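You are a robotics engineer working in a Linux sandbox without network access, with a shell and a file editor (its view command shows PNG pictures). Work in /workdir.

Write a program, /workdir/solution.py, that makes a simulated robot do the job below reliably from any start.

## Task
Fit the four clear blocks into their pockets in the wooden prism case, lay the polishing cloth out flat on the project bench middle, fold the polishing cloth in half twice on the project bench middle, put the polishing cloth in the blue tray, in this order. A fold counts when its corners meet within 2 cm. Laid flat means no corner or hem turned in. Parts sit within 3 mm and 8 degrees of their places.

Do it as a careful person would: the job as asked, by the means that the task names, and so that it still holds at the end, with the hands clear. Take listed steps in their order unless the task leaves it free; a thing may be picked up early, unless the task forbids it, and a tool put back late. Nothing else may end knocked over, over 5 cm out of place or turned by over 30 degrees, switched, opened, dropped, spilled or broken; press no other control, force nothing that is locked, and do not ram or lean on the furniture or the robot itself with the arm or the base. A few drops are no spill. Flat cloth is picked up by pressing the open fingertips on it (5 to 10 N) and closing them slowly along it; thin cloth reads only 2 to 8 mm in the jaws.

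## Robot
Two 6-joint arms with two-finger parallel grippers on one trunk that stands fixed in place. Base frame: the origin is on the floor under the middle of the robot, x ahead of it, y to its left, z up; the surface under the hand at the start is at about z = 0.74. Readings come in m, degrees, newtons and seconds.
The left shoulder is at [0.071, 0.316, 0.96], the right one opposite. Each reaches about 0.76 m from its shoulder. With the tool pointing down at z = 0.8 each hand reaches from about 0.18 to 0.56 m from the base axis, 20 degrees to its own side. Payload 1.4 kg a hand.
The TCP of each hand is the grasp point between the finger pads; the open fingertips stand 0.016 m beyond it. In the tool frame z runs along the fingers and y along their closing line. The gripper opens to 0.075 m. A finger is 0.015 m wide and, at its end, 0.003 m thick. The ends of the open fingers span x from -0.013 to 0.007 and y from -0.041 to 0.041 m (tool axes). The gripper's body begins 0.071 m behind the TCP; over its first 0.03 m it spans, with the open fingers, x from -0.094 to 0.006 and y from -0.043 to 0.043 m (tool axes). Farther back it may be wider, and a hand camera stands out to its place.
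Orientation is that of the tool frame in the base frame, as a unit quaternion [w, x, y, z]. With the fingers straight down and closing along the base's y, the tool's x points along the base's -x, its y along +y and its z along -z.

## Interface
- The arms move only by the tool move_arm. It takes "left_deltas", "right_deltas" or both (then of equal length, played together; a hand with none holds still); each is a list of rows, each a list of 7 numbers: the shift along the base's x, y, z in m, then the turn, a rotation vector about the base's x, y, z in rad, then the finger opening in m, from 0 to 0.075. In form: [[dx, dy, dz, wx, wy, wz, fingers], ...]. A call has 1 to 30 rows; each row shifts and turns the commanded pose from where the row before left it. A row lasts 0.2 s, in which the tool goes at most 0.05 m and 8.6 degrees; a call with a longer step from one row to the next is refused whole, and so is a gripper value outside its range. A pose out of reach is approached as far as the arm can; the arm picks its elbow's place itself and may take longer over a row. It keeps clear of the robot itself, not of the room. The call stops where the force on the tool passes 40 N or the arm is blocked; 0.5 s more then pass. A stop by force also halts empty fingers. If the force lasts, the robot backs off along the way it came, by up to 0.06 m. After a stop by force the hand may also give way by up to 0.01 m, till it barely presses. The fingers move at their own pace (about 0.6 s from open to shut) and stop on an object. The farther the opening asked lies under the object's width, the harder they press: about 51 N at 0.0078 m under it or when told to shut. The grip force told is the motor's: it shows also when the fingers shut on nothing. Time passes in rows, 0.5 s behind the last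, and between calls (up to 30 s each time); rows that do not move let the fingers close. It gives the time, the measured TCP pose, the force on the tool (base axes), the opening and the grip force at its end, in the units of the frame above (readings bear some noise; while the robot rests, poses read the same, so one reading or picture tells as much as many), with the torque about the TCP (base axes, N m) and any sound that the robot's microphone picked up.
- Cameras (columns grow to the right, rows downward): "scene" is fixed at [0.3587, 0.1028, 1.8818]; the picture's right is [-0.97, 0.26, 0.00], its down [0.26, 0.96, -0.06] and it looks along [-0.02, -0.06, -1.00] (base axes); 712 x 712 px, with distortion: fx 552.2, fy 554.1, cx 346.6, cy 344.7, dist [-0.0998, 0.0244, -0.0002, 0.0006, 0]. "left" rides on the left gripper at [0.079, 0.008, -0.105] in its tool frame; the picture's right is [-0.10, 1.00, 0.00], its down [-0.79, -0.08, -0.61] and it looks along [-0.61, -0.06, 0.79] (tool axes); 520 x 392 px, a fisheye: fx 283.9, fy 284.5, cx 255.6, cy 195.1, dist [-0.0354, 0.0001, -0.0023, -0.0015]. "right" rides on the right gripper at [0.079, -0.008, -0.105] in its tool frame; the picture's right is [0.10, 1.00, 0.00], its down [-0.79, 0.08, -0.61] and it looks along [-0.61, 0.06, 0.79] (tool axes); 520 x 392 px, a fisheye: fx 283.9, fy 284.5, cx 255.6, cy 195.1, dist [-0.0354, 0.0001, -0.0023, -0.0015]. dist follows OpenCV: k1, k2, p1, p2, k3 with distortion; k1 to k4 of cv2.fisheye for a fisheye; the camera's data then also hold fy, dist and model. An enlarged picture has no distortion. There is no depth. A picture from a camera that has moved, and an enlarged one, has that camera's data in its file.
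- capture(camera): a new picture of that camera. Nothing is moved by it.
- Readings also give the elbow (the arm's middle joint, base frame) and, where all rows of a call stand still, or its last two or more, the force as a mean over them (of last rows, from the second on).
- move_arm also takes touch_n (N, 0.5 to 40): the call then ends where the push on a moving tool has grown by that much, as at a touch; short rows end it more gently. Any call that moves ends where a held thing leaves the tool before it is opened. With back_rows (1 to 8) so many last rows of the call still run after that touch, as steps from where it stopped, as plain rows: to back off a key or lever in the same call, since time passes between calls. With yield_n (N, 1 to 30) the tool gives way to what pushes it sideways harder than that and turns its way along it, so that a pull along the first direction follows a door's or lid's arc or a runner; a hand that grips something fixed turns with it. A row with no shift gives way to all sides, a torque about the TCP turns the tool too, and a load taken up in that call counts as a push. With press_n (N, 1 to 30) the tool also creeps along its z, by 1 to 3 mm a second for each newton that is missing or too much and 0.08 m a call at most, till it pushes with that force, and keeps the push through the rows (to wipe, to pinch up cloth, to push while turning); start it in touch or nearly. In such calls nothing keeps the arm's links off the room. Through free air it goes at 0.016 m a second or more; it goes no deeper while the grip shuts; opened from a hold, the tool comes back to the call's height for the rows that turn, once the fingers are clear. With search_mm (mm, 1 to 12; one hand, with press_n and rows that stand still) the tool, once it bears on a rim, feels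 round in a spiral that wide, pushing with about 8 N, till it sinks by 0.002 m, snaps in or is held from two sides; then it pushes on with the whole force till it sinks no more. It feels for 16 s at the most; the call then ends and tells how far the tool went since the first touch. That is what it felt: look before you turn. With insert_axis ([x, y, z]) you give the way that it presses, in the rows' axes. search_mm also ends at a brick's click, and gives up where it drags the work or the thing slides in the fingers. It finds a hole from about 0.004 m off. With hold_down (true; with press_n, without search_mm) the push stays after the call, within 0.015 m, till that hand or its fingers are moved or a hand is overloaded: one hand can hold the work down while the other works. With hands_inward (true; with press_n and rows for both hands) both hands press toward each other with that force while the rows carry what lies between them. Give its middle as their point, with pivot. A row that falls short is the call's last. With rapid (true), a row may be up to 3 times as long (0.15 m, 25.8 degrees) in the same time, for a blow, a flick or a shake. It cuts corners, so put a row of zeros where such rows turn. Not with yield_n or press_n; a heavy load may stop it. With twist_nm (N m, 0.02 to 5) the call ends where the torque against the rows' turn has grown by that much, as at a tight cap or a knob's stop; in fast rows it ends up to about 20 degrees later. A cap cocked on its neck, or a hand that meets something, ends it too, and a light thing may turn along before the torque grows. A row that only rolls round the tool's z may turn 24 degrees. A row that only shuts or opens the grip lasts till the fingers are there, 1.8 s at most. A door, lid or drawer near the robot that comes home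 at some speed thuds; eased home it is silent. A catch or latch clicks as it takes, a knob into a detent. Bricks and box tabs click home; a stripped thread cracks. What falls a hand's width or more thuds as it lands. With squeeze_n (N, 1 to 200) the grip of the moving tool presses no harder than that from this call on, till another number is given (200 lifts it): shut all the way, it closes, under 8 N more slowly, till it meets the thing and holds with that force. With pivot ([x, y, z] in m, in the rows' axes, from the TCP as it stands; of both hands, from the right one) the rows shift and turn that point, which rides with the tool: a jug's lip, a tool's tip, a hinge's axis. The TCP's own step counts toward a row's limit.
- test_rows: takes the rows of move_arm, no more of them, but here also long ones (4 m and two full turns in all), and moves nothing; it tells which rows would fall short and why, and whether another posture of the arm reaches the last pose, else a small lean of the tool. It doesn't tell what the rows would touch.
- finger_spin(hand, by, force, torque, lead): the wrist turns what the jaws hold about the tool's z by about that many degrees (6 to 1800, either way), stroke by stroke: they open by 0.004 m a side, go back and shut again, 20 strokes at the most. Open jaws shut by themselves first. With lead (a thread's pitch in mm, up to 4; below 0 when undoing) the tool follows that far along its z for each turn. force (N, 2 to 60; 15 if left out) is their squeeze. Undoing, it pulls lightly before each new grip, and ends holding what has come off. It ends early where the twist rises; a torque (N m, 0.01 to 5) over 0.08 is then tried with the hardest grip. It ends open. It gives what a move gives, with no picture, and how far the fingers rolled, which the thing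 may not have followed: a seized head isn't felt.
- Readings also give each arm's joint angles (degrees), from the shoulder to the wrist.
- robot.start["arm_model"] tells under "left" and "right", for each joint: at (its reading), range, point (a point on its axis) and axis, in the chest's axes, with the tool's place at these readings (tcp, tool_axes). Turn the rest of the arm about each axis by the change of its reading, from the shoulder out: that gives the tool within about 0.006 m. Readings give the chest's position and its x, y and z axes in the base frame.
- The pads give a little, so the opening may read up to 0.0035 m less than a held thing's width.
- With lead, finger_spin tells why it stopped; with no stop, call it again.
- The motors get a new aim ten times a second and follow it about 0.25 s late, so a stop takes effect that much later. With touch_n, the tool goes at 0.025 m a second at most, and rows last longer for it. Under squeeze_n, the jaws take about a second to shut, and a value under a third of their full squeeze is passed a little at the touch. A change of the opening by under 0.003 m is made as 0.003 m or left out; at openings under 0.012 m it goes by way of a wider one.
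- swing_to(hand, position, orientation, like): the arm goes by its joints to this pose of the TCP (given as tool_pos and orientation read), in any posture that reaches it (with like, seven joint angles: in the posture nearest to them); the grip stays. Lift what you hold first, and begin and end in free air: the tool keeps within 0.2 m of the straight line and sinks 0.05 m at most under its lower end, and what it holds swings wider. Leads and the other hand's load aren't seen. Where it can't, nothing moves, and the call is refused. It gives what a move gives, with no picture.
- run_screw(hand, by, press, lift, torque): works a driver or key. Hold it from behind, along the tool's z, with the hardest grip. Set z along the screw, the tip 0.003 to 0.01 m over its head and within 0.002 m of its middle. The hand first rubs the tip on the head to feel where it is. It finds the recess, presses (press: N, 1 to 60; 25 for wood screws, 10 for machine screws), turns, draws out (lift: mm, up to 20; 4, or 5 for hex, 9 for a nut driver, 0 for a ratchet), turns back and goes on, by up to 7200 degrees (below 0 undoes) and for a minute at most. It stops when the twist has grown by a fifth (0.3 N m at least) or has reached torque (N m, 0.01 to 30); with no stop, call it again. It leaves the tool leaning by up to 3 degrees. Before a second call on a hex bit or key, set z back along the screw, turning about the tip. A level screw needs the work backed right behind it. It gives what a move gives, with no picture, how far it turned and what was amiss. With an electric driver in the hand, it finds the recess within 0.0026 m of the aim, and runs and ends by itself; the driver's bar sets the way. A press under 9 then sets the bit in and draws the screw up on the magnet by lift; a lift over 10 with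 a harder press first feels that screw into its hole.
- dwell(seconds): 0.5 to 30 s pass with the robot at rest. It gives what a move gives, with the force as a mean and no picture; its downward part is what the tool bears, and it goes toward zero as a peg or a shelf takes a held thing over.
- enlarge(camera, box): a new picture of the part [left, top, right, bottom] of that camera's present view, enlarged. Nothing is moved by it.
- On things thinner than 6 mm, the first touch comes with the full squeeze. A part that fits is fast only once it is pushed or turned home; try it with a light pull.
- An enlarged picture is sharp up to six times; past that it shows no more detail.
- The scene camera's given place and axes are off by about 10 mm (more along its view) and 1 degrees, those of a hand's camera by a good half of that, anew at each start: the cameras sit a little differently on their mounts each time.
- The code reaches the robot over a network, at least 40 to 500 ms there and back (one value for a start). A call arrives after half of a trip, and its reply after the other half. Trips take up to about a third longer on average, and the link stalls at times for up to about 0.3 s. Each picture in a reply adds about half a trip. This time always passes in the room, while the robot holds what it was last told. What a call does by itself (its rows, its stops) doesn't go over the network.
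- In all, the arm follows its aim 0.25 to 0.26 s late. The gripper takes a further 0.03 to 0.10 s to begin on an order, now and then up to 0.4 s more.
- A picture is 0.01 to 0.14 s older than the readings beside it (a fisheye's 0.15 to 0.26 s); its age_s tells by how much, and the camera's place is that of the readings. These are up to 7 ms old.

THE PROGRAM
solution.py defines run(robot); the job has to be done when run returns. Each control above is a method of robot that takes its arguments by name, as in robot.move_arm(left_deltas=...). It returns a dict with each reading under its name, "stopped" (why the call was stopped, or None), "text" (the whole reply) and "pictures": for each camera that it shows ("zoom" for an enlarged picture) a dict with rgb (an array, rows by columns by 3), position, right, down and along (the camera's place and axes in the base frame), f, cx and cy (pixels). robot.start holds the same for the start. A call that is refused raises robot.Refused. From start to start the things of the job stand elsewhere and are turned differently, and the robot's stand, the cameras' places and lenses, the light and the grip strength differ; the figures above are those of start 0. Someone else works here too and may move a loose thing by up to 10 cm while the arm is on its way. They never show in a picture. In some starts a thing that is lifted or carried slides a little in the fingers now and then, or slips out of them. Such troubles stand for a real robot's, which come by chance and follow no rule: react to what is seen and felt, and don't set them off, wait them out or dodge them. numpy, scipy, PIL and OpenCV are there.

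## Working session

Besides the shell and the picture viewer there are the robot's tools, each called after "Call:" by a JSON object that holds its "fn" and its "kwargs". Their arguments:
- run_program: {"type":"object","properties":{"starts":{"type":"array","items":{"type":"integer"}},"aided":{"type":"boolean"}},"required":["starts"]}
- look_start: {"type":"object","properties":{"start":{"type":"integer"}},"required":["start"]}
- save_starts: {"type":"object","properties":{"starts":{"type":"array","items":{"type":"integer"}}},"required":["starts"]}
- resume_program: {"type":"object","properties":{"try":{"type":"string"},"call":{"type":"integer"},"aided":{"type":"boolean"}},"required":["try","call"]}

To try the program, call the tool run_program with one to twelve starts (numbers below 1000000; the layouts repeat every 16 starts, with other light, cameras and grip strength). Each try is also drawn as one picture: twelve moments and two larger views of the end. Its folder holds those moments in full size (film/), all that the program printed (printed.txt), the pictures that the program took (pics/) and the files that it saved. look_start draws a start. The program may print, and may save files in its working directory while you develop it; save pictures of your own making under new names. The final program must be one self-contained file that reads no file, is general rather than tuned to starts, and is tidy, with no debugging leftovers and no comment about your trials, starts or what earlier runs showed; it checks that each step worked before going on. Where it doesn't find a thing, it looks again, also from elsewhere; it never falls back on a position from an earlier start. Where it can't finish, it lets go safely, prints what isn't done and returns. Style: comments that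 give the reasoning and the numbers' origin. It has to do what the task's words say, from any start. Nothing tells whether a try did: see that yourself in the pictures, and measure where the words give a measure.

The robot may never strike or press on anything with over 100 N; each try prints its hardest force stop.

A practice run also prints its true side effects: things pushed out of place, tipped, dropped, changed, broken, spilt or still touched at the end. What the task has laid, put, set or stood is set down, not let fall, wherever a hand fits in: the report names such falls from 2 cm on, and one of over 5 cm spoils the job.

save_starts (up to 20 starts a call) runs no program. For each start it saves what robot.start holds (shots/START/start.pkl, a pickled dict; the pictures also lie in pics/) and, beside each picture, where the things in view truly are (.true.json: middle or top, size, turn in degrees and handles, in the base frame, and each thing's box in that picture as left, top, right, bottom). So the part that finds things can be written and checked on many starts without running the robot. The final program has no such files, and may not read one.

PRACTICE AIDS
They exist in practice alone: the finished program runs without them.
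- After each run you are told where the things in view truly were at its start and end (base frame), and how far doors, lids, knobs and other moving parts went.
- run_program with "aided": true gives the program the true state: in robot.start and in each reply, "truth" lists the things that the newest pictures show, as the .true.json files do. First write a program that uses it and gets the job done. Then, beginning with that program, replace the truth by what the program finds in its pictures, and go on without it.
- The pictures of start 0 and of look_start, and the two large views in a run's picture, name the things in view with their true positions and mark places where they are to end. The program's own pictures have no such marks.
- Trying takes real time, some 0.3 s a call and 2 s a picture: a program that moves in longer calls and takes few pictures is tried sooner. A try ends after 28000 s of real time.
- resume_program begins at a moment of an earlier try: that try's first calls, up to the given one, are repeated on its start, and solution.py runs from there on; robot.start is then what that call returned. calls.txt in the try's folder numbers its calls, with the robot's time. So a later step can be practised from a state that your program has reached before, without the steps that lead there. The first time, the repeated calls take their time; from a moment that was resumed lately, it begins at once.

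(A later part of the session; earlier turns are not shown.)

```bash
cd /workdir; sed -n 1,215p src/l_clothjob.py
```

```text
# ---------------------------------------------------------------------------
# The cloth: laying it out, folding it, and putting it away
# ---------------------------------------------------------------------------

NEARLY_OPEN = 0.72
ROUNDS = 13
SQUARE = np.array([[1, 1, 0], [-1, 1, 0], [-1, -1, 0], [1, -1, 0]]) * SIDE / 2

# How the hands take the line to be folded: how far from its ends, with what opening and push,
# and between which readings the jaws hold all plies.
Pinch = namedtuple("Pinch", "inset span force least most")
ONE_PLY = Pinch(0.012, 0.043, 10.0, 0.0007, OPEN)
TWO_PLIES = Pinch(0.016, 0.054, 15.0, 0.00205, 0.0052)

# How the folded cloth is laid: where its middle is to be, the crease's heading, to which side of that the hands
# draw it (1: left), how far their wrists are tipped that way, and over what distance they come down.
Lay = namedtuple("Lay", "middle heading way roll run")


class ClothJob(ClothHands):
    def __init__(self, place):
        super().__init__(place)
        self.left, self.right = self.rig.hands
        self.lane = None        # where the cloth's middle is to be while it is being laid out
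        self.tray_moved = np.zeros(3)
        self.surround = None
        self.let_go_at = []     # (place, worth as a corner) where the hands last held the cloth
        self.trail = None       # the direction in which it trailed from there
        self.hems = []          # for each hem by which it was hung while nearly open, whether that was the near one

    def look(self):
        """How the cloth lies, by an enlarged picture with the arms out of the way."""
        for board_in_view in (False, False, True):
            self.place.park(board_in_view)
            plan = self.place.bench_map(self.rig.look())
            for blob in blobs_in(ndimage.binary_opening(plan.logs[..., 0] - plan.logs[..., 1] > CLOTH_RED, iterations=3), 0.004, plan.step)[:1]:
                surround = (hull_of(plan.xy[blob])[:, None] + arc(0.035, 0, 315, 7)).reshape(-1, 2)
                self.surround = at_height(surround, BENCH_Z)
                lie = Lie(self.rig.look(None, self.surround), surround.min(0) - 0.015, surround.max(0) + 0.015, plan.bare[0] - plan.bare[1])
                self.rig.robot.note('lie', tag=self.tag, low=surround.min(0), high=surround.max(0)); truth_log(self.rig, self.tag, lie)
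                return lie
        raise Trouble("the cloth can't be seen")

    def still_lies(self, lie):
        """Someone may have moved the cloth while the hands were on their way."""
        area = lie.strayed(self.rig.look(None, self.surround)); log('   strayed', round(area * 1e6))
        return area < 0.0004

    def find_tray(self):
        for board_in_view in (False, True):
            self.place.park(board_in_view)
            found = self.place.find(TRAY)
            if found:
                return self.place.enter(TRAY, found[0])
        raise Trouble("the tray can't be seen")

    def slide_tray(self, shift):
        """Takes the tray by the middle of its right wall and slides it along the bench; says whether it came along."""
        rig, hand, T = self.rig, self.right, self.find_tray()
        yaw = wrap(yaw_of(T), math.pi / 2)
        wall = T[:3, 3] + along(yaw - math.pi / 2) * (TRAY_SIDE / 2 - 0.002) + 0.011 * EZ
        self.facing_play = 3 * DEG
        self.hover(self.poses_for({hand: Goal(wall, yaw)})[1], 0.035)
        if fit_shape(TRAY, T, [rig.look()], (0.004,), LEVEL * 1e-4)[1] < 0.2:
            log('   tray gone')  #dev
            return False        # someone has moved it meanwhile
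        self.lead({hand: Goal(wall, yaw)}, speed=0.08)
        rig.set_grip(hand, 0, rows=5)
        log('   tray grip', hand.opening, hand.force)  #dev
        held, start = 0.001 < hand.opening < 0.008, hand.at[:3, 3]      # its wall reads 2.7 mm
        if held:
            self.lead({hand: Goal(wall + shift, yaw)}, speed=0.1)
            self.tray_moved += (hand.at[:3, 3] - start) * vec(1, 1, 0)
        rig.set_grip(hand, 0.035, rows=3)
        self.lead({hand: goal_of(raised(hand.aim, 0.07))._replace(lean=None)})
        return held and np.linalg.norm((self.find_tray()[:3, 3] - T[:3, 3] - shift)[:2]) < 0.02

    def make_room(self):
        """Chooses a lane for laying out. The bench's middle is to the robot's left, so the lane is as far to the
        right of it as the right arm's reach demands. The tray is slid aside if it is in the way."""
        room = self.room
        self.place.survey()
        room.things.pop("cloth", None)
        rim = at_height(round_the_rim(SQUARE[:, :2] * 1.06, 0.02)[0], 0.005)
        # The hands can't begin to lay the cloth down nearer than 0.215 m, and must draw it out by some centimetres.
        x, middle = max(0.26, room.front + 0.025) + SIDE / 2, room.left - 0.59

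        def fault(lane):
            reach = np.linalg.norm((lane + SQUARE[3] - self.right.shoulder)[:2])
            return (((lane[1] - middle) / 0.06) ** 2 + (max(0, reach - 0.59) / 0.02) ** 2
                    + 8 * (1 - room.clearance(lane + rim, ("tray",), bench=False) / 0.03) ** 2)

        self.lane = min((vec(x, middle + aside, BENCH_Z) for aside in np.arange(-0.11, 0.045, 0.005)), key=fault)
        for _ in range(3):
            tray = apply(self.place.pose_of(TRAY), at_height(round_the_rim(TRAY.outline, 0.01)[0], 0.01))
            # Cloth that is pinched off its corners hangs out by up to 7 cm. The bench is 1.19 m long.
            shift = max(self.lane[1] - SIDE / 2 - 0.08 - tray[:, 1].max(), room.left - 1.18 - tray[:, 1].min()) * EY
            while shift[1] < 0 and min(room.clearance(tray + shift * share, ("tray",), bench=False) for share in (0.3, 0.65, 1)) < 0.004:
                shift[1] += 0.01
            log('lane', self.lane[:2], 'middle', room.left - 0.59, 'shift', shift, list(room.things))  #dev
            if shift[1] > -0.02 or self.slide_tray(shift):
                return

    def tray_back(self):
        for _ in range(3):
            if np.linalg.norm(self.tray_moved) > 0.015:
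                self.slide_tray(-self.tray_moved)
        if np.linalg.norm(self.tray_moved) > 0.04:
            raise Trouble("the tray can't be slid back")

    # Laying out. Hung from two points and drawn over the bench, a cloth trails its true corners last,
    # and they lie open. Hung from two neighbouring corners, it comes down flat.

    def choose_tips(self, lie):
        """The two tips that are likeliest to be neighbouring corners: their worth, the facing across
        the line between them, and the poses for pinching them."""
        rated = []
        for tip in lie.tips():
            held = [worth for place, worth in self.let_go_at if np.linalg.norm(place - tip.place) < 0.07 and lie.share < 0.85]
            worth = min([tip.clean] + held)
            score = 2 * worth - sum(np.linalg.norm(place - tip.place) < 0.03 for place in self.missed)
            if self.trail is not None and lie.share < 0.7:
                behind = lie.rim @ self.trail
                score += 0.8 * ((tip.place @ self.trail - behind.min()) / np.ptp(behind)) ** 2
            rated.append((tip.place, worth, score, bool(held) and worth < 0.3))
        options = []
        for (a, worth_a, score_a, stale_a), (b, worth_b, score_b, stale_b) in itertools.permutations(rated, 2):
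            distance, facing = np.linalg.norm(b - a), wrap(heading(b - a) - math.pi / 2)
            if 0.15 < distance < 0.43 and abs(facing) < 105 * DEG:
                score = score_a + score_b - 3 * (stale_a and stale_b and lie.share < 0.7) + 2 * math.exp(-((distance - SIDE) / 0.1) ** 2)
                if lie.share > 0.3:     # a hem is straight, and the hands lay best going away from the robot
                    score += math.exp(-(lie.bulge(a, b) / 0.03) ** 2) - 3 * ((lie.middle - a) @ along(facing)[:2] > 0)
                options.append((score, (a, b), (worth_a, worth_b), facing))
        best = (-5,)
        self.facing_play = 30 * DEG
        for score, places, worths, facing in sorted(options, key=lambda option: -option[0]):
            if score < best[0]:
                break
            grips = {hand: self.grip_for(hand, lie, place, facing) for hand, place in zip((self.right, self.left), places)}
            score -= 0.2 * sum(strain for strain, _ in grips.values())
            poses = {hand: T for hand, (_, T) in grips.items()}
            if score > best[0] and space_between(*(hand.bulk(T) for hand, T in poses.items())) > 0.015:
                best = (score, dict(zip(grips, worths)), facing, poses)
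        log(' tips', [(r[0].round(3).tolist(), round(r[1], 2), round(r[2], 2), r[3]) for r in rated])
        if len(best) == 1:
            raise Trouble("no two corners of the cloth can be reached")
        log(' pair', round(best[0], 2), [fingertip(T)[:2] for T in best[3].values()], round(best[2] / DEG))
        return best[1:]

    def choose_hem(self, lie, corners):
        """Of a cloth that is nearly open, the near or the far hem, whichever has the better corners.
        Gives their worth, the facing across the hem, and the poses for pinching them."""
        self.facing_play, options = 15 * DEG, []
        for a, b in itertools.permutations(corners, 2):
            facing = wrap(heading(b - a) - math.pi / 2)
            if np.linalg.norm(b - a) < 1.1 * SIDE and abs(facing) < 50 * DEG:
                grips = {hand: self.grip_for(hand, lie, lie.rim_from(place)[0], facing) for hand, place in zip((self.right, self.left), (a, b))}
                # With both fingertips on the cloth, a pinch is 31 mm from a corner that is sound.
                flaws = vec(*(np.linalg.norm(fingertip(T)[:2] - place) - 0.031 for (_, T), place in zip(grips.values(), (a, b))))
                # The corners that trail come to lie open, so the hems take turns. The near one is best taken last:
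                # its pinches leave it a little short, as the inner ply of the second fold should be.
                near = (a + b)[0] / 2 < lie.middle[0]
                cost = (flaws.max() + flaws.sum() + 0.002 * sum(strain for strain, _ in grips.values())
                        + 0.02 * self.hems.count(near) + 0.02 * (self.hems[-1:] == [near]) - 0.01 * near)
                options.append((cost, {hand: float(flaw < 0.012) for hand, flaw in zip(grips, flaws)}, facing, {hand: T for hand, (_, T) in grips.items()}))
                log('  hem', ((a + b) / 2).round(2), (flaws * 1e3).round(), round(cost, 3))  #dev
        return min(options, key=lambda option: option[0])[1:]

    def hang(self, lie, worths, facing, poses):
        """Lifts the cloth by two pinches, stretches it, and draws it out along the lane."""
        self.rig.robot.note('pair', G=list(poses.values()))
        hands, tips = list(poses), {hand: fingertip(T) for hand, T in poses.items()}
        self.hover(poses)
        if not self.still_lies(lie):
            return
        if not self.pinch(poses):
            self.missed += [tips[hand][:2] for hand in hands if not self.holds(hand)]
            self.undo_pinch({hand: np.zeros(3) for hand in hands}); log(' missed')
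            return
        # A pinched hem that is turned over stays turned in, so the hands draw the cloth the way it leaves them.
        # A heap is drawn toward the robot, which leaves its true corners where they are best taken next.
        way = 1 if lie.share > 0.3 and (lie.middle - tips[self.right][:2]) @ along(facing)[:2] < 0 else -1
        last = self.lane[0] + SIDE / 2 - 0.005 if way > 0 else max(0.255, self.room.front + 0.04)
        first = last - way * 0.385
        twist = {hand: wrap(stance_of(T)[0] - facing) for hand, T in poses.items()}
        # It is the cloth that is to come down on the lane, wherever the pinches are in it.
        aside = ((tips[self.left] + tips[self.right])[:2] / 2 - lie.middle) @ along(facing + math.pi / 2)[:2]
        y = self.lane[1] + np.clip(aside, -0.035, 0.05) * (lie.share > NEARLY_OPEN)

        def station(x, z, span):
            return {hand: Goal(vec(x, y + hand.sign * span / 2, BENCH_Z + z), twist[hand]) for hand in hands}

        span = np.linalg.norm(tips[self.left] - tips[self.right]) - PINCH_SPAN
        inward = along(facing + math.pi / 2) * PINCH_SPAN / 2
        self.lead({hand: Goal(tips[hand] + 0.09 * EZ - 0.04 * way * along(facing) - hand.sign * inward, facing + twist[hand]) for hand in hands},
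                  station(first + 0.11 * way, 0.37, span), speed=0.16)
        span = self.stretch(span)
        # The cloth hangs 0.29 to 0.33 m long, and up to 7 cm less under a pinch that is not at a corner.
        # Its lower hem must meet the bench at a shallow slant, or it is tucked under.
        low = station(first + 0.16 * way, 0.265, span) if min(worths.values()) > 0.5 else station(first + 0.21 * way, 0.215, span)
        end = station(last, 0.006, min(span, SIDE - 0.03))
        if not self.lead(station(first, 0.345, span), station(first, 0.315, span), low, station(last - 0.02 * way, 0.02, min(span, SIDE - 0.03)), end):
            self.lead(end)
        log(' laid', way, round(span, 3), [hand.opening for hand in hands], list(worths.values()))
        self.let_go_at = [(fingertip(hand.at)[:2], worths[hand]) for hand in hands]
        self.trail, self.missed = vec(-way, 0), []
        self.hems = self.hems + [way < 0] if lie.share > NEARLY_OPEN else []
        self.undo_pinch({hand: EY * hand.sign * (span < SIDE - 0.04) for hand in hands})

    def iron(self, lie, corner):
        """Smooths out a corner that is curled: the jaws open on the cloth, so that one finger pins it
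        while the other wipes outward. Says whether a hand could reach."""
        foot = lie.rim_from(corner)[0]
```

```bash
cd /workdir; sed -n 215,420p src/l_clothjob.py; cat src/dev.py
```

```text
        foot = lie.rim_from(corner)[0]
        short = np.linalg.norm(corner - foot)
        outward = unit(at_height([corner - foot + 0.012 * unit(corner - lie.middle)], 0)[0])
        tip = at_height([foot], BENCH_Z)[0] - outward * np.clip(short + 0.008, 0.03, 0.04)
        strain, hand, T = self.across([tip, tip + outward * 0.035], outward)
        log(' iron', hand.side, round(strain, 1), corner.round(2), round(short * 1e3))  #dev
        if strain > 12 or self.room.clearance(at_height([corner], BENCH_Z + 0.004) + outward * 0.025, bench=False) < 0.012:
            return False
        self.rig.robot.note('pair', G=[T])  #dev
        self.stroke(hand, T, outward, (0.014, OPEN), 7)
        return True

    def lay_out(self):
        """Gives the cloth's lie once it is flat."""
        ironed = 0
        for attempt in range(ROUNDS):
            self.tag = f'r{attempt}'
            lie = self.look()
            if lie.share < NEARLY_OPEN:
                self.hang(lie, *self.choose_tips(lie))
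                continue
            corners = lie.full_square()
            gaps = cdist(corners, lie.rim).min(1)
            log('  gaps', corners.round(2).tolist(), (gaps * 1e3).round(), round(lie.shortfall(corners) * 1e3))
            if lie.shortfall(corners) < 0.0105 + 0.0006 * attempt:
                return lie
            if ironed < 2 and 0.009 < gaps.max() < 0.03 and self.iron(lie, corners[gaps.argmax()]):
                ironed += 1
            else:
                ironed = 0
                self.hang(lie, *self.choose_hem(lie, corners))
        raise Trouble("the cloth won't lie flat")

    def centre(self, lie):
        """Draws the flat cloth by its left hem onto the bench's middle, as far as there is room."""
        corners = at_height(lie.full_square(), BENCH_Z)
        middle, rim = corners.mean(0), at_height(lie.rim[::15], BENCH_Z + 0.005)
        want = vec(self.room.front + 0.24, self.room.left - 0.59, BENCH_Z) - middle
        pull = np.sign(want) * np.maximum(0, np.abs(want) - 0.025)
        pull[0] = max(pull[0], 0.41 - middle[0]) * (pull[0] < 0)
        while pull[1] > 0.01 and self.room.clearance(rim + pull, ("tray",), bench=False) < 0.012:
            pull[1] -= 0.005
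        log(' centre', want, pull)
        if pull[1] > 0.015:
            right, left = halving_line(corners[:, :2], 90 * DEG)
            facing = heading(left - right)
            self.shove({self.left: Goal(left - along(facing) * 0.018 + along(facing + math.pi / 2) * np.clip(-pull[0] / pull[1], 0, 0.6) * SIDE / 2,
                                        facing - math.pi * (facing > 0))}, middle, middle + pull, 0)
            self.tag = 'centred'
            return self.look()
        return lie

    # Folding. The hands pinch both ends of the line to be folded, lift it till the halves hang
    # side by side, and draw these out on the bench.

    def fold_way(self, ends, pinch, lay):
        """The stations from the pinch to the finished fold."""
        middle, angle = (ends[0] + ends[1]) / 2, heading(ends[1] - ends[0])
        span = np.linalg.norm(ends[1] - ends[0]) - 2 * pinch.inset
        onward = along(lay.heading + math.pi / 2) * lay.way
        end = lay.middle + onward * (SIDE / 4 - pinch.span / 2)
        start = end - onward * (lay.run + 0.03)

        def station(point, z, angle, roll):
            return {hand: Goal(point + EZ * z + along(angle) * hand.sign * span / 2, angle, -lay.way * roll) for hand in (self.right, self.left)}

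        # The halves hang 0.15 to 0.165 m long.
        return ([station(middle, 0, angle, 0), station(middle, 0.07, angle, lay.roll / 3),
                 station((middle + start) / 2, 0.185, (angle + lay.heading) / 2, lay.roll)]
                + [station(end - onward * back, z, lay.heading, lay.roll)
                   for back, z in ((lay.run + 0.03, 0.18), (lay.run, 0.158), (0.6 * lay.run, 0.115), (0.02, 0.02), (0, 0.008))])

    def fold(self, lie, direction, pinch, lays, slant=0.0):
        """Folds the cloth along its middle line of about this direction; says whether that was carried out."""
        for _ in range(3):
            right, left = halving_line(lie.quadrangle()[0], direction)
            aside = along(heading(left - right) - math.pi / 2) * slant
            self.facing_play = 8 * DEG
            strain = math.inf
            for lay in lays:
                option = self.steady(self.fold_way((right + aside, left - aside), pinch, lay))
                if option[0] < strain - 2:
                    strain, stations = option
                    chosen = lay  #dev
                if strain < 8:
                    break
            log(' fold', round(strain, 1), chosen, [(round(g.facing / DEG), round(g.lean / DEG)) for g in stations[0].values()])  #dev
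            poses = self.poses_for(stations[0])[1]
            self.rig.robot.note('pair', G=list(poses.values()))  #dev
            self.hover(poses, pinch.span)
            if self.still_lies(lie):
                self.pinch(poses, pinch.force)
                # The right hand has the open edge; at the other end the plies are one piece.
                for shift in (0.005, -0.003, 0.002, -0.005):
                    if self.right.opening > pinch.most:
                        self.shut_anew(self.right, shift)
                fold_log(self.rig, 'up', poses)  #dev
                if self.right.opening > pinch.least and self.holds(self.left):
                    self.lead(*stations[1:4])
                    fold_log(self.rig, 'hang', {h: h.aim for h in poses})  #dev
                    self.lead(*stations[4:])
                    self.let_go(*poses, span=0.026)
                    return True
                self.undo_pinch({hand: np.zeros(3) for hand in poses}, pinch.span)
            lie = self.look()
        return False

    def is_folded(self, lie, length, width):
        """Whether the outline is a rectangle of this size; plies that are out of place show at its edges."""
        corners, flaw = lie.quadrangle()
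        return flaw < 0.02 and np.abs(np.sort(side_lengths(corners)) - (width, width, length, length)).max() < 0.022

    def fold_twice(self, lie):
        """Gives the lie of the cloth folded twice, or None if a fold has gone wrong."""
        y = np.clip(0.11, lie.middle[1] - 0.05, lie.middle[1]) - 0.02
        lays = [Lay(vec(0.42, lie.middle[1], BENCH_Z), 90 * DEG, 1, roll * DEG, 0.24) for roll in (30, 20)]
        if not self.fold(lie, 90 * DEG, ONE_PLY, lays, self.slant):
            return None
        self.tag = 'fold1'  #dev
        lie = self.look()
        if not self.is_folded(lie, SIDE, SIDE / 2):
            return None
        # The hands lay a fold best toward the robot, so the strip is given a quarter turn.
        right, left = halving_line(lie.quadrangle()[0], 90 * DEG)
        middle, facing = (right + left) / 2, heading(left - right)
        self.shove({hand: Goal(middle + along(facing) * hand.sign * 0.115, facing) for hand in (self.right, self.left)},
                   middle, vec(max(0.43, self.room.front + 0.19), y, BENCH_Z), 5 * DEG - facing)
        self.tag = 'turned'  #dev
        lays = [Lay(vec(x, y, BENCH_Z), angle * DEG, 1, roll * DEG, 0.22) for roll in (32, 24) for angle in (100, 90) for x in (0.41, 0.39)]
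        if not self.fold(self.look(), 105 * DEG, TWO_PLIES, lays):
            return None
        self.tag = 'fold2'  #dev
        return self.look()

    def feed_top(self, lie, by):
        """The top ply goes round the others and so falls short at the corners. Like a caterpillar, the
        fingers draw its slack into a pleat and push that out toward the corner."""
        corners = at_height(lie.quadrangle()[0], BENCH_Z + 0.006)
        back, crease = halving_line(corners[:, :2], 190 * DEG)
        outward = unit(back - crease)
        aside = np.cross(outward, EZ)
        tip = corners[np.argmax(corners @ (outward + aside))] - 0.05 * outward - 0.028 * aside
        strain, hand, T = self.across([tip], outward)
        log(' feed', hand.side, round(strain, 1), (stance_of(T) / DEG).round())  #dev
        self.stroke(hand, T, outward, (0.04, 0.04 - by, 0.04), 5)
        self.tag = 'fed'  #dev
        return self.look()

    # Putting away

    def put_away(self, lie):
        """Draws the folded cloth by its last crease over the tray's rim, so that the loose plies trail."""
        toward_crease = 190 * DEG
        for attempt in range(7):
            T = self.find_tray()
            tray, yaw = T[:3, 3], wrap(yaw_of(T), math.pi / 2)
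            inward = along(yaw - math.pi / 2)
            beyond = outside_by(TRAY.outline, apply(inverse(T), at_height(lie.rim, BENCH_Z)))
            log('  beyond', round(beyond.max() * 1e3))  #dev
            if beyond.max() < -0.004:
                return
            back, crease = halving_line(lie.quadrangle()[0], toward_crease)
            askew = wrap(heading(inward) - heading(crease - back))
            if abs(askew) > 22 * DEG and beyond.min() > 0 and attempt < 3:
                middle = (back + crease) / 2
                to = tray - inward * max(0.27, min(0.33, (tray - middle) @ inward))
                self.facing_play = 5 * DEG
                hand, facing = min(itertools.product(self.rig.hands, vec(-135, -90, -45, 0, 45) * DEG), key=lambda option: sum(
                    self.poses_for({option[0]: goal})[0] for goal in (Goal(middle, option[1]), Goal(to, option[1] + askew))))
                self.shove({hand: Goal(middle, facing)}, middle, to, 1.15 * askew)     # it slips by some of the turn
                toward_crease = heading(crease - back) + 0.9 * askew
                self.tag = 'shoved'  #dev
            else:
                self.drag_in(crease + unit(back - crease) * 0.012, heading(crease - back), tray, inward)
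                toward_crease = heading(inward)
                self.tag = 'tray'  #dev
            lie = self.look()
        raise Trouble("the cloth won't go into the tray")

    def drag_in(self, tip, direction, tray, inward):
        """Pinches the crease at `tip`, with one finger beyond it, and leads it to the tray's far side."""
        self.facing_play = 8 * DEG
        inside = (tip - tray) @ inward
        marks = [(out, z) for out, z in ((-0.145, 0.05), (-0.08, 0.05), (0, 0.035)) if out > inside] + [(0.078, 0.02), (0.078, 0.008)]
        tip = tip + EZ * 0.004 * (inside > -TRAY_SIDE / 2)      # the tray's floor
        _, stations = min((self.steady([{hand: Goal(tip, direction + math.pi / 2)}]
                                       + [{hand: Goal(tray + inward * out + EZ * z, heading(inward) + math.pi / 2)} for out, z in marks])
                           for hand in self.rig.hands), key=lambda option: option[0])
        poses = self.poses_for(stations[0])[1]
        self.rig.robot.note('pair', G=list(poses.values()))  #dev
        self.hover(poses, 0.036)
        self.pinch(poses, 10)
        if min(hand.opening for hand in poses) < TWO_PLIES.least:
            self.undo_pinch({hand: np.zeros(3) for hand in poses}, 0.032)
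        else:
            self.lead(*stations[1:], speed=0.08)
            self.let_go(*poses)

# ---- development only
import pickle as _pk, time as _tm
class Rec:
    """wraps the robot; logs all replies"""
    def __init__(s, robot):
        s.r=robot; s.start=robot.start; s.Refused=robot.Refused; s.n=0; s.f=open('log.pkl','wb'); s.truth={}
        s.keep('start',{},robot.start); s.t0=_tm.time()
    def keep(s,name,kw,r):
        for t in r.get('truth',[]): s.truth[t['name']]=t
        d={k:v for k,v in r.items() if k!='pictures'}
        d['pictures']={c:{a:b for a,b in p.items() if a!='rgb'} for c,p in r.get('pictures',{}).items()}
        _pk.dump((s.n,name,kw,d),s.f); s.f.flush()
    def note(s,_n,**kw):
        _pk.dump((s.n,'note:'+_n,kw,{}),s.f); s.f.flush()
    def __getattr__(s,name):
        f=getattr(s.r,name)
        def g(**kw):
            r=f(**kw); s.n+=1; s.last=r; s.keep(name,kw,r); return r
        return g
np.set_printoptions(precision=4,suppress=True,linewidth=170)
_LOG=[None]
def log(*a):
    if _LOG[0] is None: _LOG[0]=open('log.txt','w')
    print(*a,file=_LOG[0]); _LOG[0].flush()
S6=vec(1e3,1e3,1e3,57.3,57.3,57.3)
def szoom(rig,c,half):
    u=rig.scene.project(vec(*c)); k=half*rig.scene.f[0]/np.linalg.norm(rig.scene.T[:3,3]-vec(*c))
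    return rig.robot.enlarge(camera='scene',box=[int(v) for v in np.clip(np.r_[u-k,u+k],0,711)])
def quick(robot):
    """Rig and Place with a stored calibration (or a new one); also after a resume. -> robot,rig,place,start number"""
    resumed='scene' not in robot.start.get('pictures',{}) or robot.start.get('t',0)>0
    class Shim:
        def __getattr__(s,n): return getattr(robot,n)
    shim=Shim()
    if resumed:
        st=dict(robot.dwell(seconds=0.5)); st['pictures']={c:robot.capture(camera=c)['pictures'][c] for c in ('scene','left','right')}; shim.start=st
    rb=Rec(shim); rig=Rig(rb)
    if resumed:
        for h in rig.hands:
            h.grip=0.0 if h.opening<0.008 else h.opening
            x,y,z,w=Rotation.from_matrix(h.reading[:3,:3]).as_quat(); h.command,h.aim,h.lead=h.reading,h.at,np.zeros(6)
            rig.note(rb.swing_to(hand=h.side,position=h.command[:3,3].tolist(),orientation=[float(v) for v in (w,x,y,z)]))
    place=Place(rig); key=tuple(np.round(rb.start['pictures']['scene']['position'],3).tolist())
    if key in CALS:
        s,hands,scene,corner=CALS[key]
        for h,c in zip(rig.hands,hands):
            q=h.joints(h.aim); h.base,h.offsets,h.mount=[np.array(a) for a in c]; h.aim=h.pose_at(q)
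        rig.scene.T=np.array(scene)
        place.room.front,place.room.left=corner or find_bench_corner(rig.look())
    else:
        s=KEYS.get(key); place.get_ready()
    rb.note('cal',hands=[(h.base,h.offsets,h.mount) for h in rig.hands],scene=rig.scene.T,front=place.room.front,left=place.room.left)
    return rb,rig,place,s
def truth_log(rig,tag,lie=None):
    t=rig.robot.truth.get('polishing cloth')
    extra=''
    if lie is not None:
        q,flaw=lie.quadrangle(); extra=f'share {lie.share:.2f} quad {(side_lengths(q)*1e3).round()} flaw {flaw*1e3:.0f}'
    if t:
        C=np.array(t['own_corners']); D=cdist(C,C)*1e3
        extra+=f" open {t['lies_open']} top {t['top_z']} mid {C.mean(0)[:2].round(3)} d01,23,12,03,02,13 {np.array([D[0,1],D[2,3],D[1,2],D[0,3],D[0,2],D[1,3]]).round()}"
        if tag in('hang','fold1','turned','fold2','tray','shoved','fed'): extra+=f' C {((C-C.mean(0))*1e3).round().astype(int).tolist()}'
    log(rig.robot.n,'==',tag,extra,[h.opening for h in rig.hands] if tag=='hang' else '')
def fold_log(rig,tag,poses):
    rig.robot.capture(camera='right'); C=np.array(rig.robot.truth['polishing cloth']['own_corners']); D=cdist(C,C)*1e3
    P=[fingertip(T) for T in poses.values()]; a=heading(P[1]-P[0]); R=np.array([along(a-math.pi/2),along(a),EZ]); o=(P[0]+P[1])/2*vec(1,1,0)+EZ*BENCH_Z
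    rig.robot.note('fold',tag=tag,P=P,C=C)
    log('   ',rig.robot.n,tag,[h.opening for h in poses],((C-o)@R.T*1e3).round().astype(int).tolist(),np.array([D[0,1],D[2,3],D[1,2],D[0,3],D[0,2],D[1,3]]).round())
```

```bash
cd /workdir; for s in runs/060_start*; do echo "== $s"; grep -E " (in|rocked|low) \[|draw case|hardest|blocks done|BLOCKS|options" $s/log.txt | cut -c1-170 | head -44; done
```

```text
== runs/060_start0
hardest 1.3543823362338498
options [('triangle', 2.1, True), ('half-round', 8.1, False), ('oblong', 2.9, True), ('round', 0.8, True)]
202 low [-0.7533 -0.3357 -2.3265 -0.1521  0.5503  0.1891]
203 in [-1.608  -0.8036  1.2037  0.0095 -0.2048  0.1686] [-2.1 -0.3  0.3] [-0.9695 -0.2451  0.    ]
hardest 1.555766403810329
options [('triangle', 2.3, True), ('half-round', 8.1, False), ('oblong', 3.1, True)]
227 low [-7.1567 -0.3816  4.6921 -0.047  -0.0016  0.3564]
228 in [ 5.2913  0.4148  8.2841 -0.6066 -1.0458 -0.1389] [-4.8 -0.7  3.2] [-0.7932  0.609   0.    ]
229 rocked [10.1127  2.6037  1.2964  0.117  -2.7253  0.1643] [ 2.2 -0.4  1.9]
hardest 1.8038261212679245
options [('half-round', 8.1, False), ('oblong', 3.3, True)]
257 low [-5.7929 -1.9327 -6.3512 -0.2107  1.2528  0.0601]
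258 in [ 2.9612  0.5183  7.2659  0.1823 -0.3385  0.1118] [ 0.7 -0.7  3.1] [-0.7942 -0.6077  0.    ]
259 rocked [10.5065  2.642   8.6323  0.7385 -2.4261  0.1417] [4.8 0.2 0.5]
hardest 0.014400000000000033
options []
hardest 0.014400000000000026
options []
hardest 0.014400000000000026
options []
hardest 0.014400000000000026
options []
hardest 0.014400000000000026
options []
hardest 0.014400000000000026
options []
hardest 0.014400000000000026
options []
hardest 0.014400000000000026
options []
hardest 0.014400000000000026
options []
hardest 0.014400000000000298
options [('half-round', 9.6, False)]
hardest 0.6400882918877658
options []
hardest 0.6384743233994302
options []
hardest 0.6048908680927904
options []
BLOCKS FAILED these blocks aren't in their pockets: oblong, half-round
blocks done 520 None 1306.4554164409637
== runs/060_start11
hardest 0.3599999999999998
options [('triangle', 0.9, True), ('half-round', 0.8, True), ('oblong', 0.1, True), ('round', 0.0, True)]
207 low [-1.5969 -1.024  -0.5215 -0.1759  0.179   0.1061]
208 in [ 2.4572 -0.9164 -0.5676 -0.1605  0.3333  0.1189] [1.8 0.4 1.6] [ 0.9738 -0.2272  0.    ]
hardest 0.3599999999999998
options [('triangle', 0.9, True), ('half-round', 0.7, True), ('oblong', 0.1, True)]
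236 low [-1.8336 -1.8074 -0.605  -0.4524  0.7372 -0.0539]
237 in [ 0.0041  0.1317 -0.0147 -0.3969 -0.0017  0.0497] [-2.8 -0.8  0.4] [-0.8456 -0.5339  0.    ]
hardest 0.3599999999999998
options [('triangle', 0.9, True), ('half-round', 0.9, True)]
265 low [ 0.5678  0.1936  1.6385 -0.1696  0.3039 -0.1409]
266 in [ 0.4428  1.8058 -0.2447 -0.4389 -0.2526  0.1813] [-2.2  0.   1. ] [-0.5406  0.8413  0.    ]
hardest 0.3599999999999998
options [('triangle', 0.9, True)]
284 low [ 0.4514 -0.6201  2.0916 -0.2981  0.5266  0.0735]
285 in [ 0.9289 -0.3182 -0.1467 -0.0642 -0.1677  0.2048] [-3.  -0.7  0.5] [-0.6727 -0.7399  0.    ]
blocks done 297 None 626.90016913414
== runs/060_start13
hardest 1.1664000000000012
options [('triangle', 1.0, True), ('oblong', 2.4, True), ('round', 0.6, True), ('half-round', 6.1, False)]
182 low [ 2.3842 -0.0116  3.5059  0.0418 -0.3684 -0.0097]
183 in [-1.6713 -1.6753  0.4467  0.6311 -0.309  -0.312 ] [-1.9 -1.9  1.2] [-0.4392 -0.8984  0.    ]
hardest 1.1664000000000012
options [('triangle', 1.0, True), ('oblong', 2.4, True), ('half-round', 6.1, False)]
211 low [-0.5355 -0.195   1.6206 -0.3581  0.1934 -0.3015]
212 in [ 5.555   4.1144 -0.1338  0.3673 -0.7311 -0.1794] [0.5 1.4 0.2] [0.893  0.4501 0.    ]
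hardest 1.1664000000000012
options [('oblong', 2.4, True), ('half-round', 6.1, False)]
236 low [-0.7614 -1.031   0.7978 -0.5628  0.6963 -0.4192]
237 in [ 2.7356  3.1082 11.3652  0.3647 -0.9969  0.0619] [-3.  -2.3  2.7] [-0.7476 -0.6642  0.    ]
238 rocked [ 4.4245  5.0311 10.7772  1.0245 -1.5906 -0.0752] [-2.  -0.7  0.4]
247 low [ 1.6397  1.4566  2.5023 -0.1899  0.3189  0.1713]
248 in [ 0.5737 -0.2428  0.7847 -0.8145 -0.7055 -0.1657] [-1.9 -2.   3.3] [-0.6674  0.7447  0.    ]
hardest 0.014400000000000026
options [('half-round', 6.1, False)]
hardest 0.014400000000000026
options [('half-round', 7.0, False)]
hardest 0.014400000000000026
options [('half-round', 0.8, True)]
346 low [ 1.4868  0.2476  1.5623 -0.2614 -0.1778  0.0598]
347 in [ 1.8351 -1.4683 -2.2172  0.1581 -0.0694  0.0063] [-1.8 -1.   0.6] [-0.0571 -0.9984  0.    ]
blocks done 359 None 826.6555018424988
== runs/060_start4
hardest 0.705600000000002
options [('triangle', 0.3, True), ('oblong', 0.6, True), ('half-round', 2.0, True), ('round', 0.7, True)]
183 low [ 0.145  -0.2728 -1.4414 -0.0795 -0.034  -0.0367]
184 in [ 1.7186 -0.8028 -1.2503  0.3196  0.3819 -0.0867] [2.5 0.3 0.6] [ 0.662  -0.7495  0.    ]
hardest 0.705600000000002
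options [('oblong', 0.6, True), ('half-round', 2.0, True), ('round', 0.7, True)]
212 low [-2.9793 -0.1187 -4.5066 -0.1731  0.8242  0.155 ]
213 in [ 4.4895  0.1919 -2.5151 -0.0494  0.7166 -0.2859] [1.5 1.2 0.2] [0.8955 0.445  0.    ]
hardest 0.705600000000002
options [('half-round', 2.0, True), ('round', 0.7, True)]
241 low [ 0.6594 -0.5106  3.0588 -0.1566  0.2613 -0.239 ]
242 in [-1.6756 -0.3347 -0.3467 -0.08   -0.5635 -0.5177] [-2.4  0.   0.3] [-0.9971 -0.0764  0.    ]
hardest 0.705600000000002
options [('half-round', 2.0, True)]
270 low [ 0.2291  0.1633 -0.4003  0.2851  0.4258 -0.3374]
271 in [ 1.3292  1.4336 -0.8901 -0.4171  0.1436 -0.2305] [1.4 1.9 1.4] [0.3236 0.9462 0.    ]
blocks done 283 None 617.5725128650665
== runs/060_start6
hardest 0.3599999999999998
options [('triangle', 0.9, True), ('oblong', 0.3, True), ('half-round', 0.4, True), ('round', 0.1, True)]
186 low [-0.0656 -1.0831  0.1214 -0.3356 -0.0209  0.0362]
187 in [ 2.147   0.2129 -0.6632 -0.3015  0.4271  0.2687] [1.4 1.8 0.8] [0.9762 0.2171 0.    ]
hardest 0.3599999999999998
options [('triangle', 0.9, True), ('oblong', 0.3, True), ('half-round', 0.4, True)]
hardest 0.3599999999999998
options [('triangle', 1.3, True), ('half-round', 0.4, True), ('oblong', 0.3, True)]
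243 low [ 2.9521  3.1998  5.4609  0.2345 -0.1565  0.0038]
244 in [ 2.2752  1.1738 10.6247  0.5579 -2.0335  0.1327] [-2.7 -1.   4.3] [-0.9762 -0.2169  0.    ]
245 rocked [ 1.3942  3.1689 10.9035  1.1618 -1.4621  0.1886] [-1.2 -1.6  4.5]
260 low [ 0.2736  0.0876  2.3132 -0.1551  0.2772 -0.0266]
261 in [ 2.4805  1.0287  8.9913  1.1049 -0.3641  0.0011] [-1.1 -1.3  4.8] [ 0.2179 -0.976   0.    ]
262 rocked [ 4.6106  3.977   8.6169  1.5747 -0.5531  0.1554] [-3.4 -1.3  2.4]
277 low [ 3.0259  2.9943  3.8441  0.4293 -0.2111  0.2703]
278 in [ 1.876   0.2577 10.0588 -0.2246 -1.2157 -0.17  ] [0.1 1.  5.6] [-0.2309  0.973   0.    ]
279 rocked [ 2.1785  3.2788 10.0538  0.8935 -1.4236  0.0324] [-1.6 -2.4  3.7]
294 low [-0.1415 -1.3563 -0.6099 -0.135   0.1346  0.1711]
295 in [ 1.8937  1.4243  0.3097 -0.4405  0.7295  0.0559] [3.7 1.5 0.3] [0.973  0.2307 0.    ]
hardest 0.3599999999999998
options [('triangle', 0.9, True), ('half-round', 0.4, True)]
323 low [-0.8123 -0.9425 -2.2659 -0.1924  0.4374  0.1463]
324 in [ 1.7185  0.1948 -0.2593  0.1186  0.9284  0.2838] [1.9 0.6 0.4] [ 0.8495 -0.5276  0.    ]
hardest 0.3599999999999998
options [('triangle', 0.9, True)]
hardest 0.3599999999999998
options [('triangle', 0.8, True)]
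375 low [ 0.6961  0.8974  4.7178  0.0643  0.3083 -0.1954]
376 in [ 2.5256  2.876   9.7124  0.7428 -0.9866  0.0408] [-4.3 -3.3  3.5] [-0.8804 -0.4742  0.    ]
377 rocked [ 3.961   3.7805 10.671   0.9808 -1.3708 -0.0028] [ 0.1  0.5 -0.5]
392 low [-1.7927 -1.1652 -0.7506 -0.2768  0.5414 -0.2514]
393 in [ 1.3874  2.2183 10.2674  0.6321  0.9164  0.3321] [1.8 2.  3.5] [ 0.8527 -0.5224  0.    ]
394 rocked [ 6.4253  4.1499  7.595   1.1331 -0.6358  0.1191] [-2.  -1.  -0.2]
401 low [-0.2186  0.4867  1.5562 -0.0821  0.4735 -0.0134]
402 in [ 2.0937  1.6159 10.384   0.5615 -0.6092 -0.0238] [-2.6 -1.5  2.3] [-0.8842 -0.4671  0.    ]
403 rocked [ 3.8139  2.1738 11.3463  0.9553 -1.1471 -0.039 ] [-2.  -2.4 -0.6]
410 low [ 2.108   2.      6.1733  0.5361 -0.1862  0.107 ]
411 in [ 0.9998  0.8762  9.7783  0.7215 -1.2804 -0.1992] [-2.3 -1.9  4.8] [-0.8835 -0.4685  0.    ]
412 rocked [ 1.0111  1.4452  9.5961  0.9352 -1.3158  0.0642] [-2.9 -2.3  0.1]
hardest 0.36
options [('triangle', 1.9, True)]
hardest 0.36
options [('triangle', 2.0, True)]
hardest 0.36
== runs/060_start9
hardest 0.705600000000002
options [('triangle', 3.3, True), ('oblong', 0.7, True), ('half-round', 0.9, True), ('round', 0.0, True)]
190 low [-0.9084 -0.8829 -0.4338 -0.1562  0.2692 -0.333 ]
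191 in [ 2.7839  1.1826 -0.7986 -0.2458  0.4009 -0.1909] [1.3 1.6 1.2] [0.9015 0.4328 0.    ]
hardest 0.705600000000002
options [('triangle', 3.2, True), ('oblong', 0.7, True), ('half-round', 0.9, True)]
hardest 0.705600000000002
options [('triangle', 3.8, True), ('half-round', 0.9, True), ('oblong', 0.8, True)]
253 low [-0.216  -0.6333  0.2547 -0.4365  0.2932  0.0505]
254 in [-0.0407 -0.0749 -0.0128  0.131  -0.0416  0.0343] [-2.8 -2.7  0.4] [-0.6619 -0.7496  0.    ]
hardest 0.705600000000002
options [('triangle', 3.6, True), ('half-round', 0.9, True)]
282 low [ 0.7925 -0.0687  1.9188 -0.3413  0.0366 -0.0425]
283 in [-1.7843 -0.238  -0.1421  0.1873  0.1883 -0.1503] [-1.9 -1.5  0.2] [-0.6599 -0.7514  0.    ]
hardest 0.705600000000002
options [('triangle', 3.7, True)]
311 low [-0.4241 -0.2804  1.3379 -0.4763  0.1922 -0.2515]
312 in [ 0.6797  0.9593 -0.0137  0.5299  0.1215  0.2244] [-3.6 -2.4  0.9] [-0.4506 -0.8927  0.    ]
blocks done 328 None 767.365918636322
```

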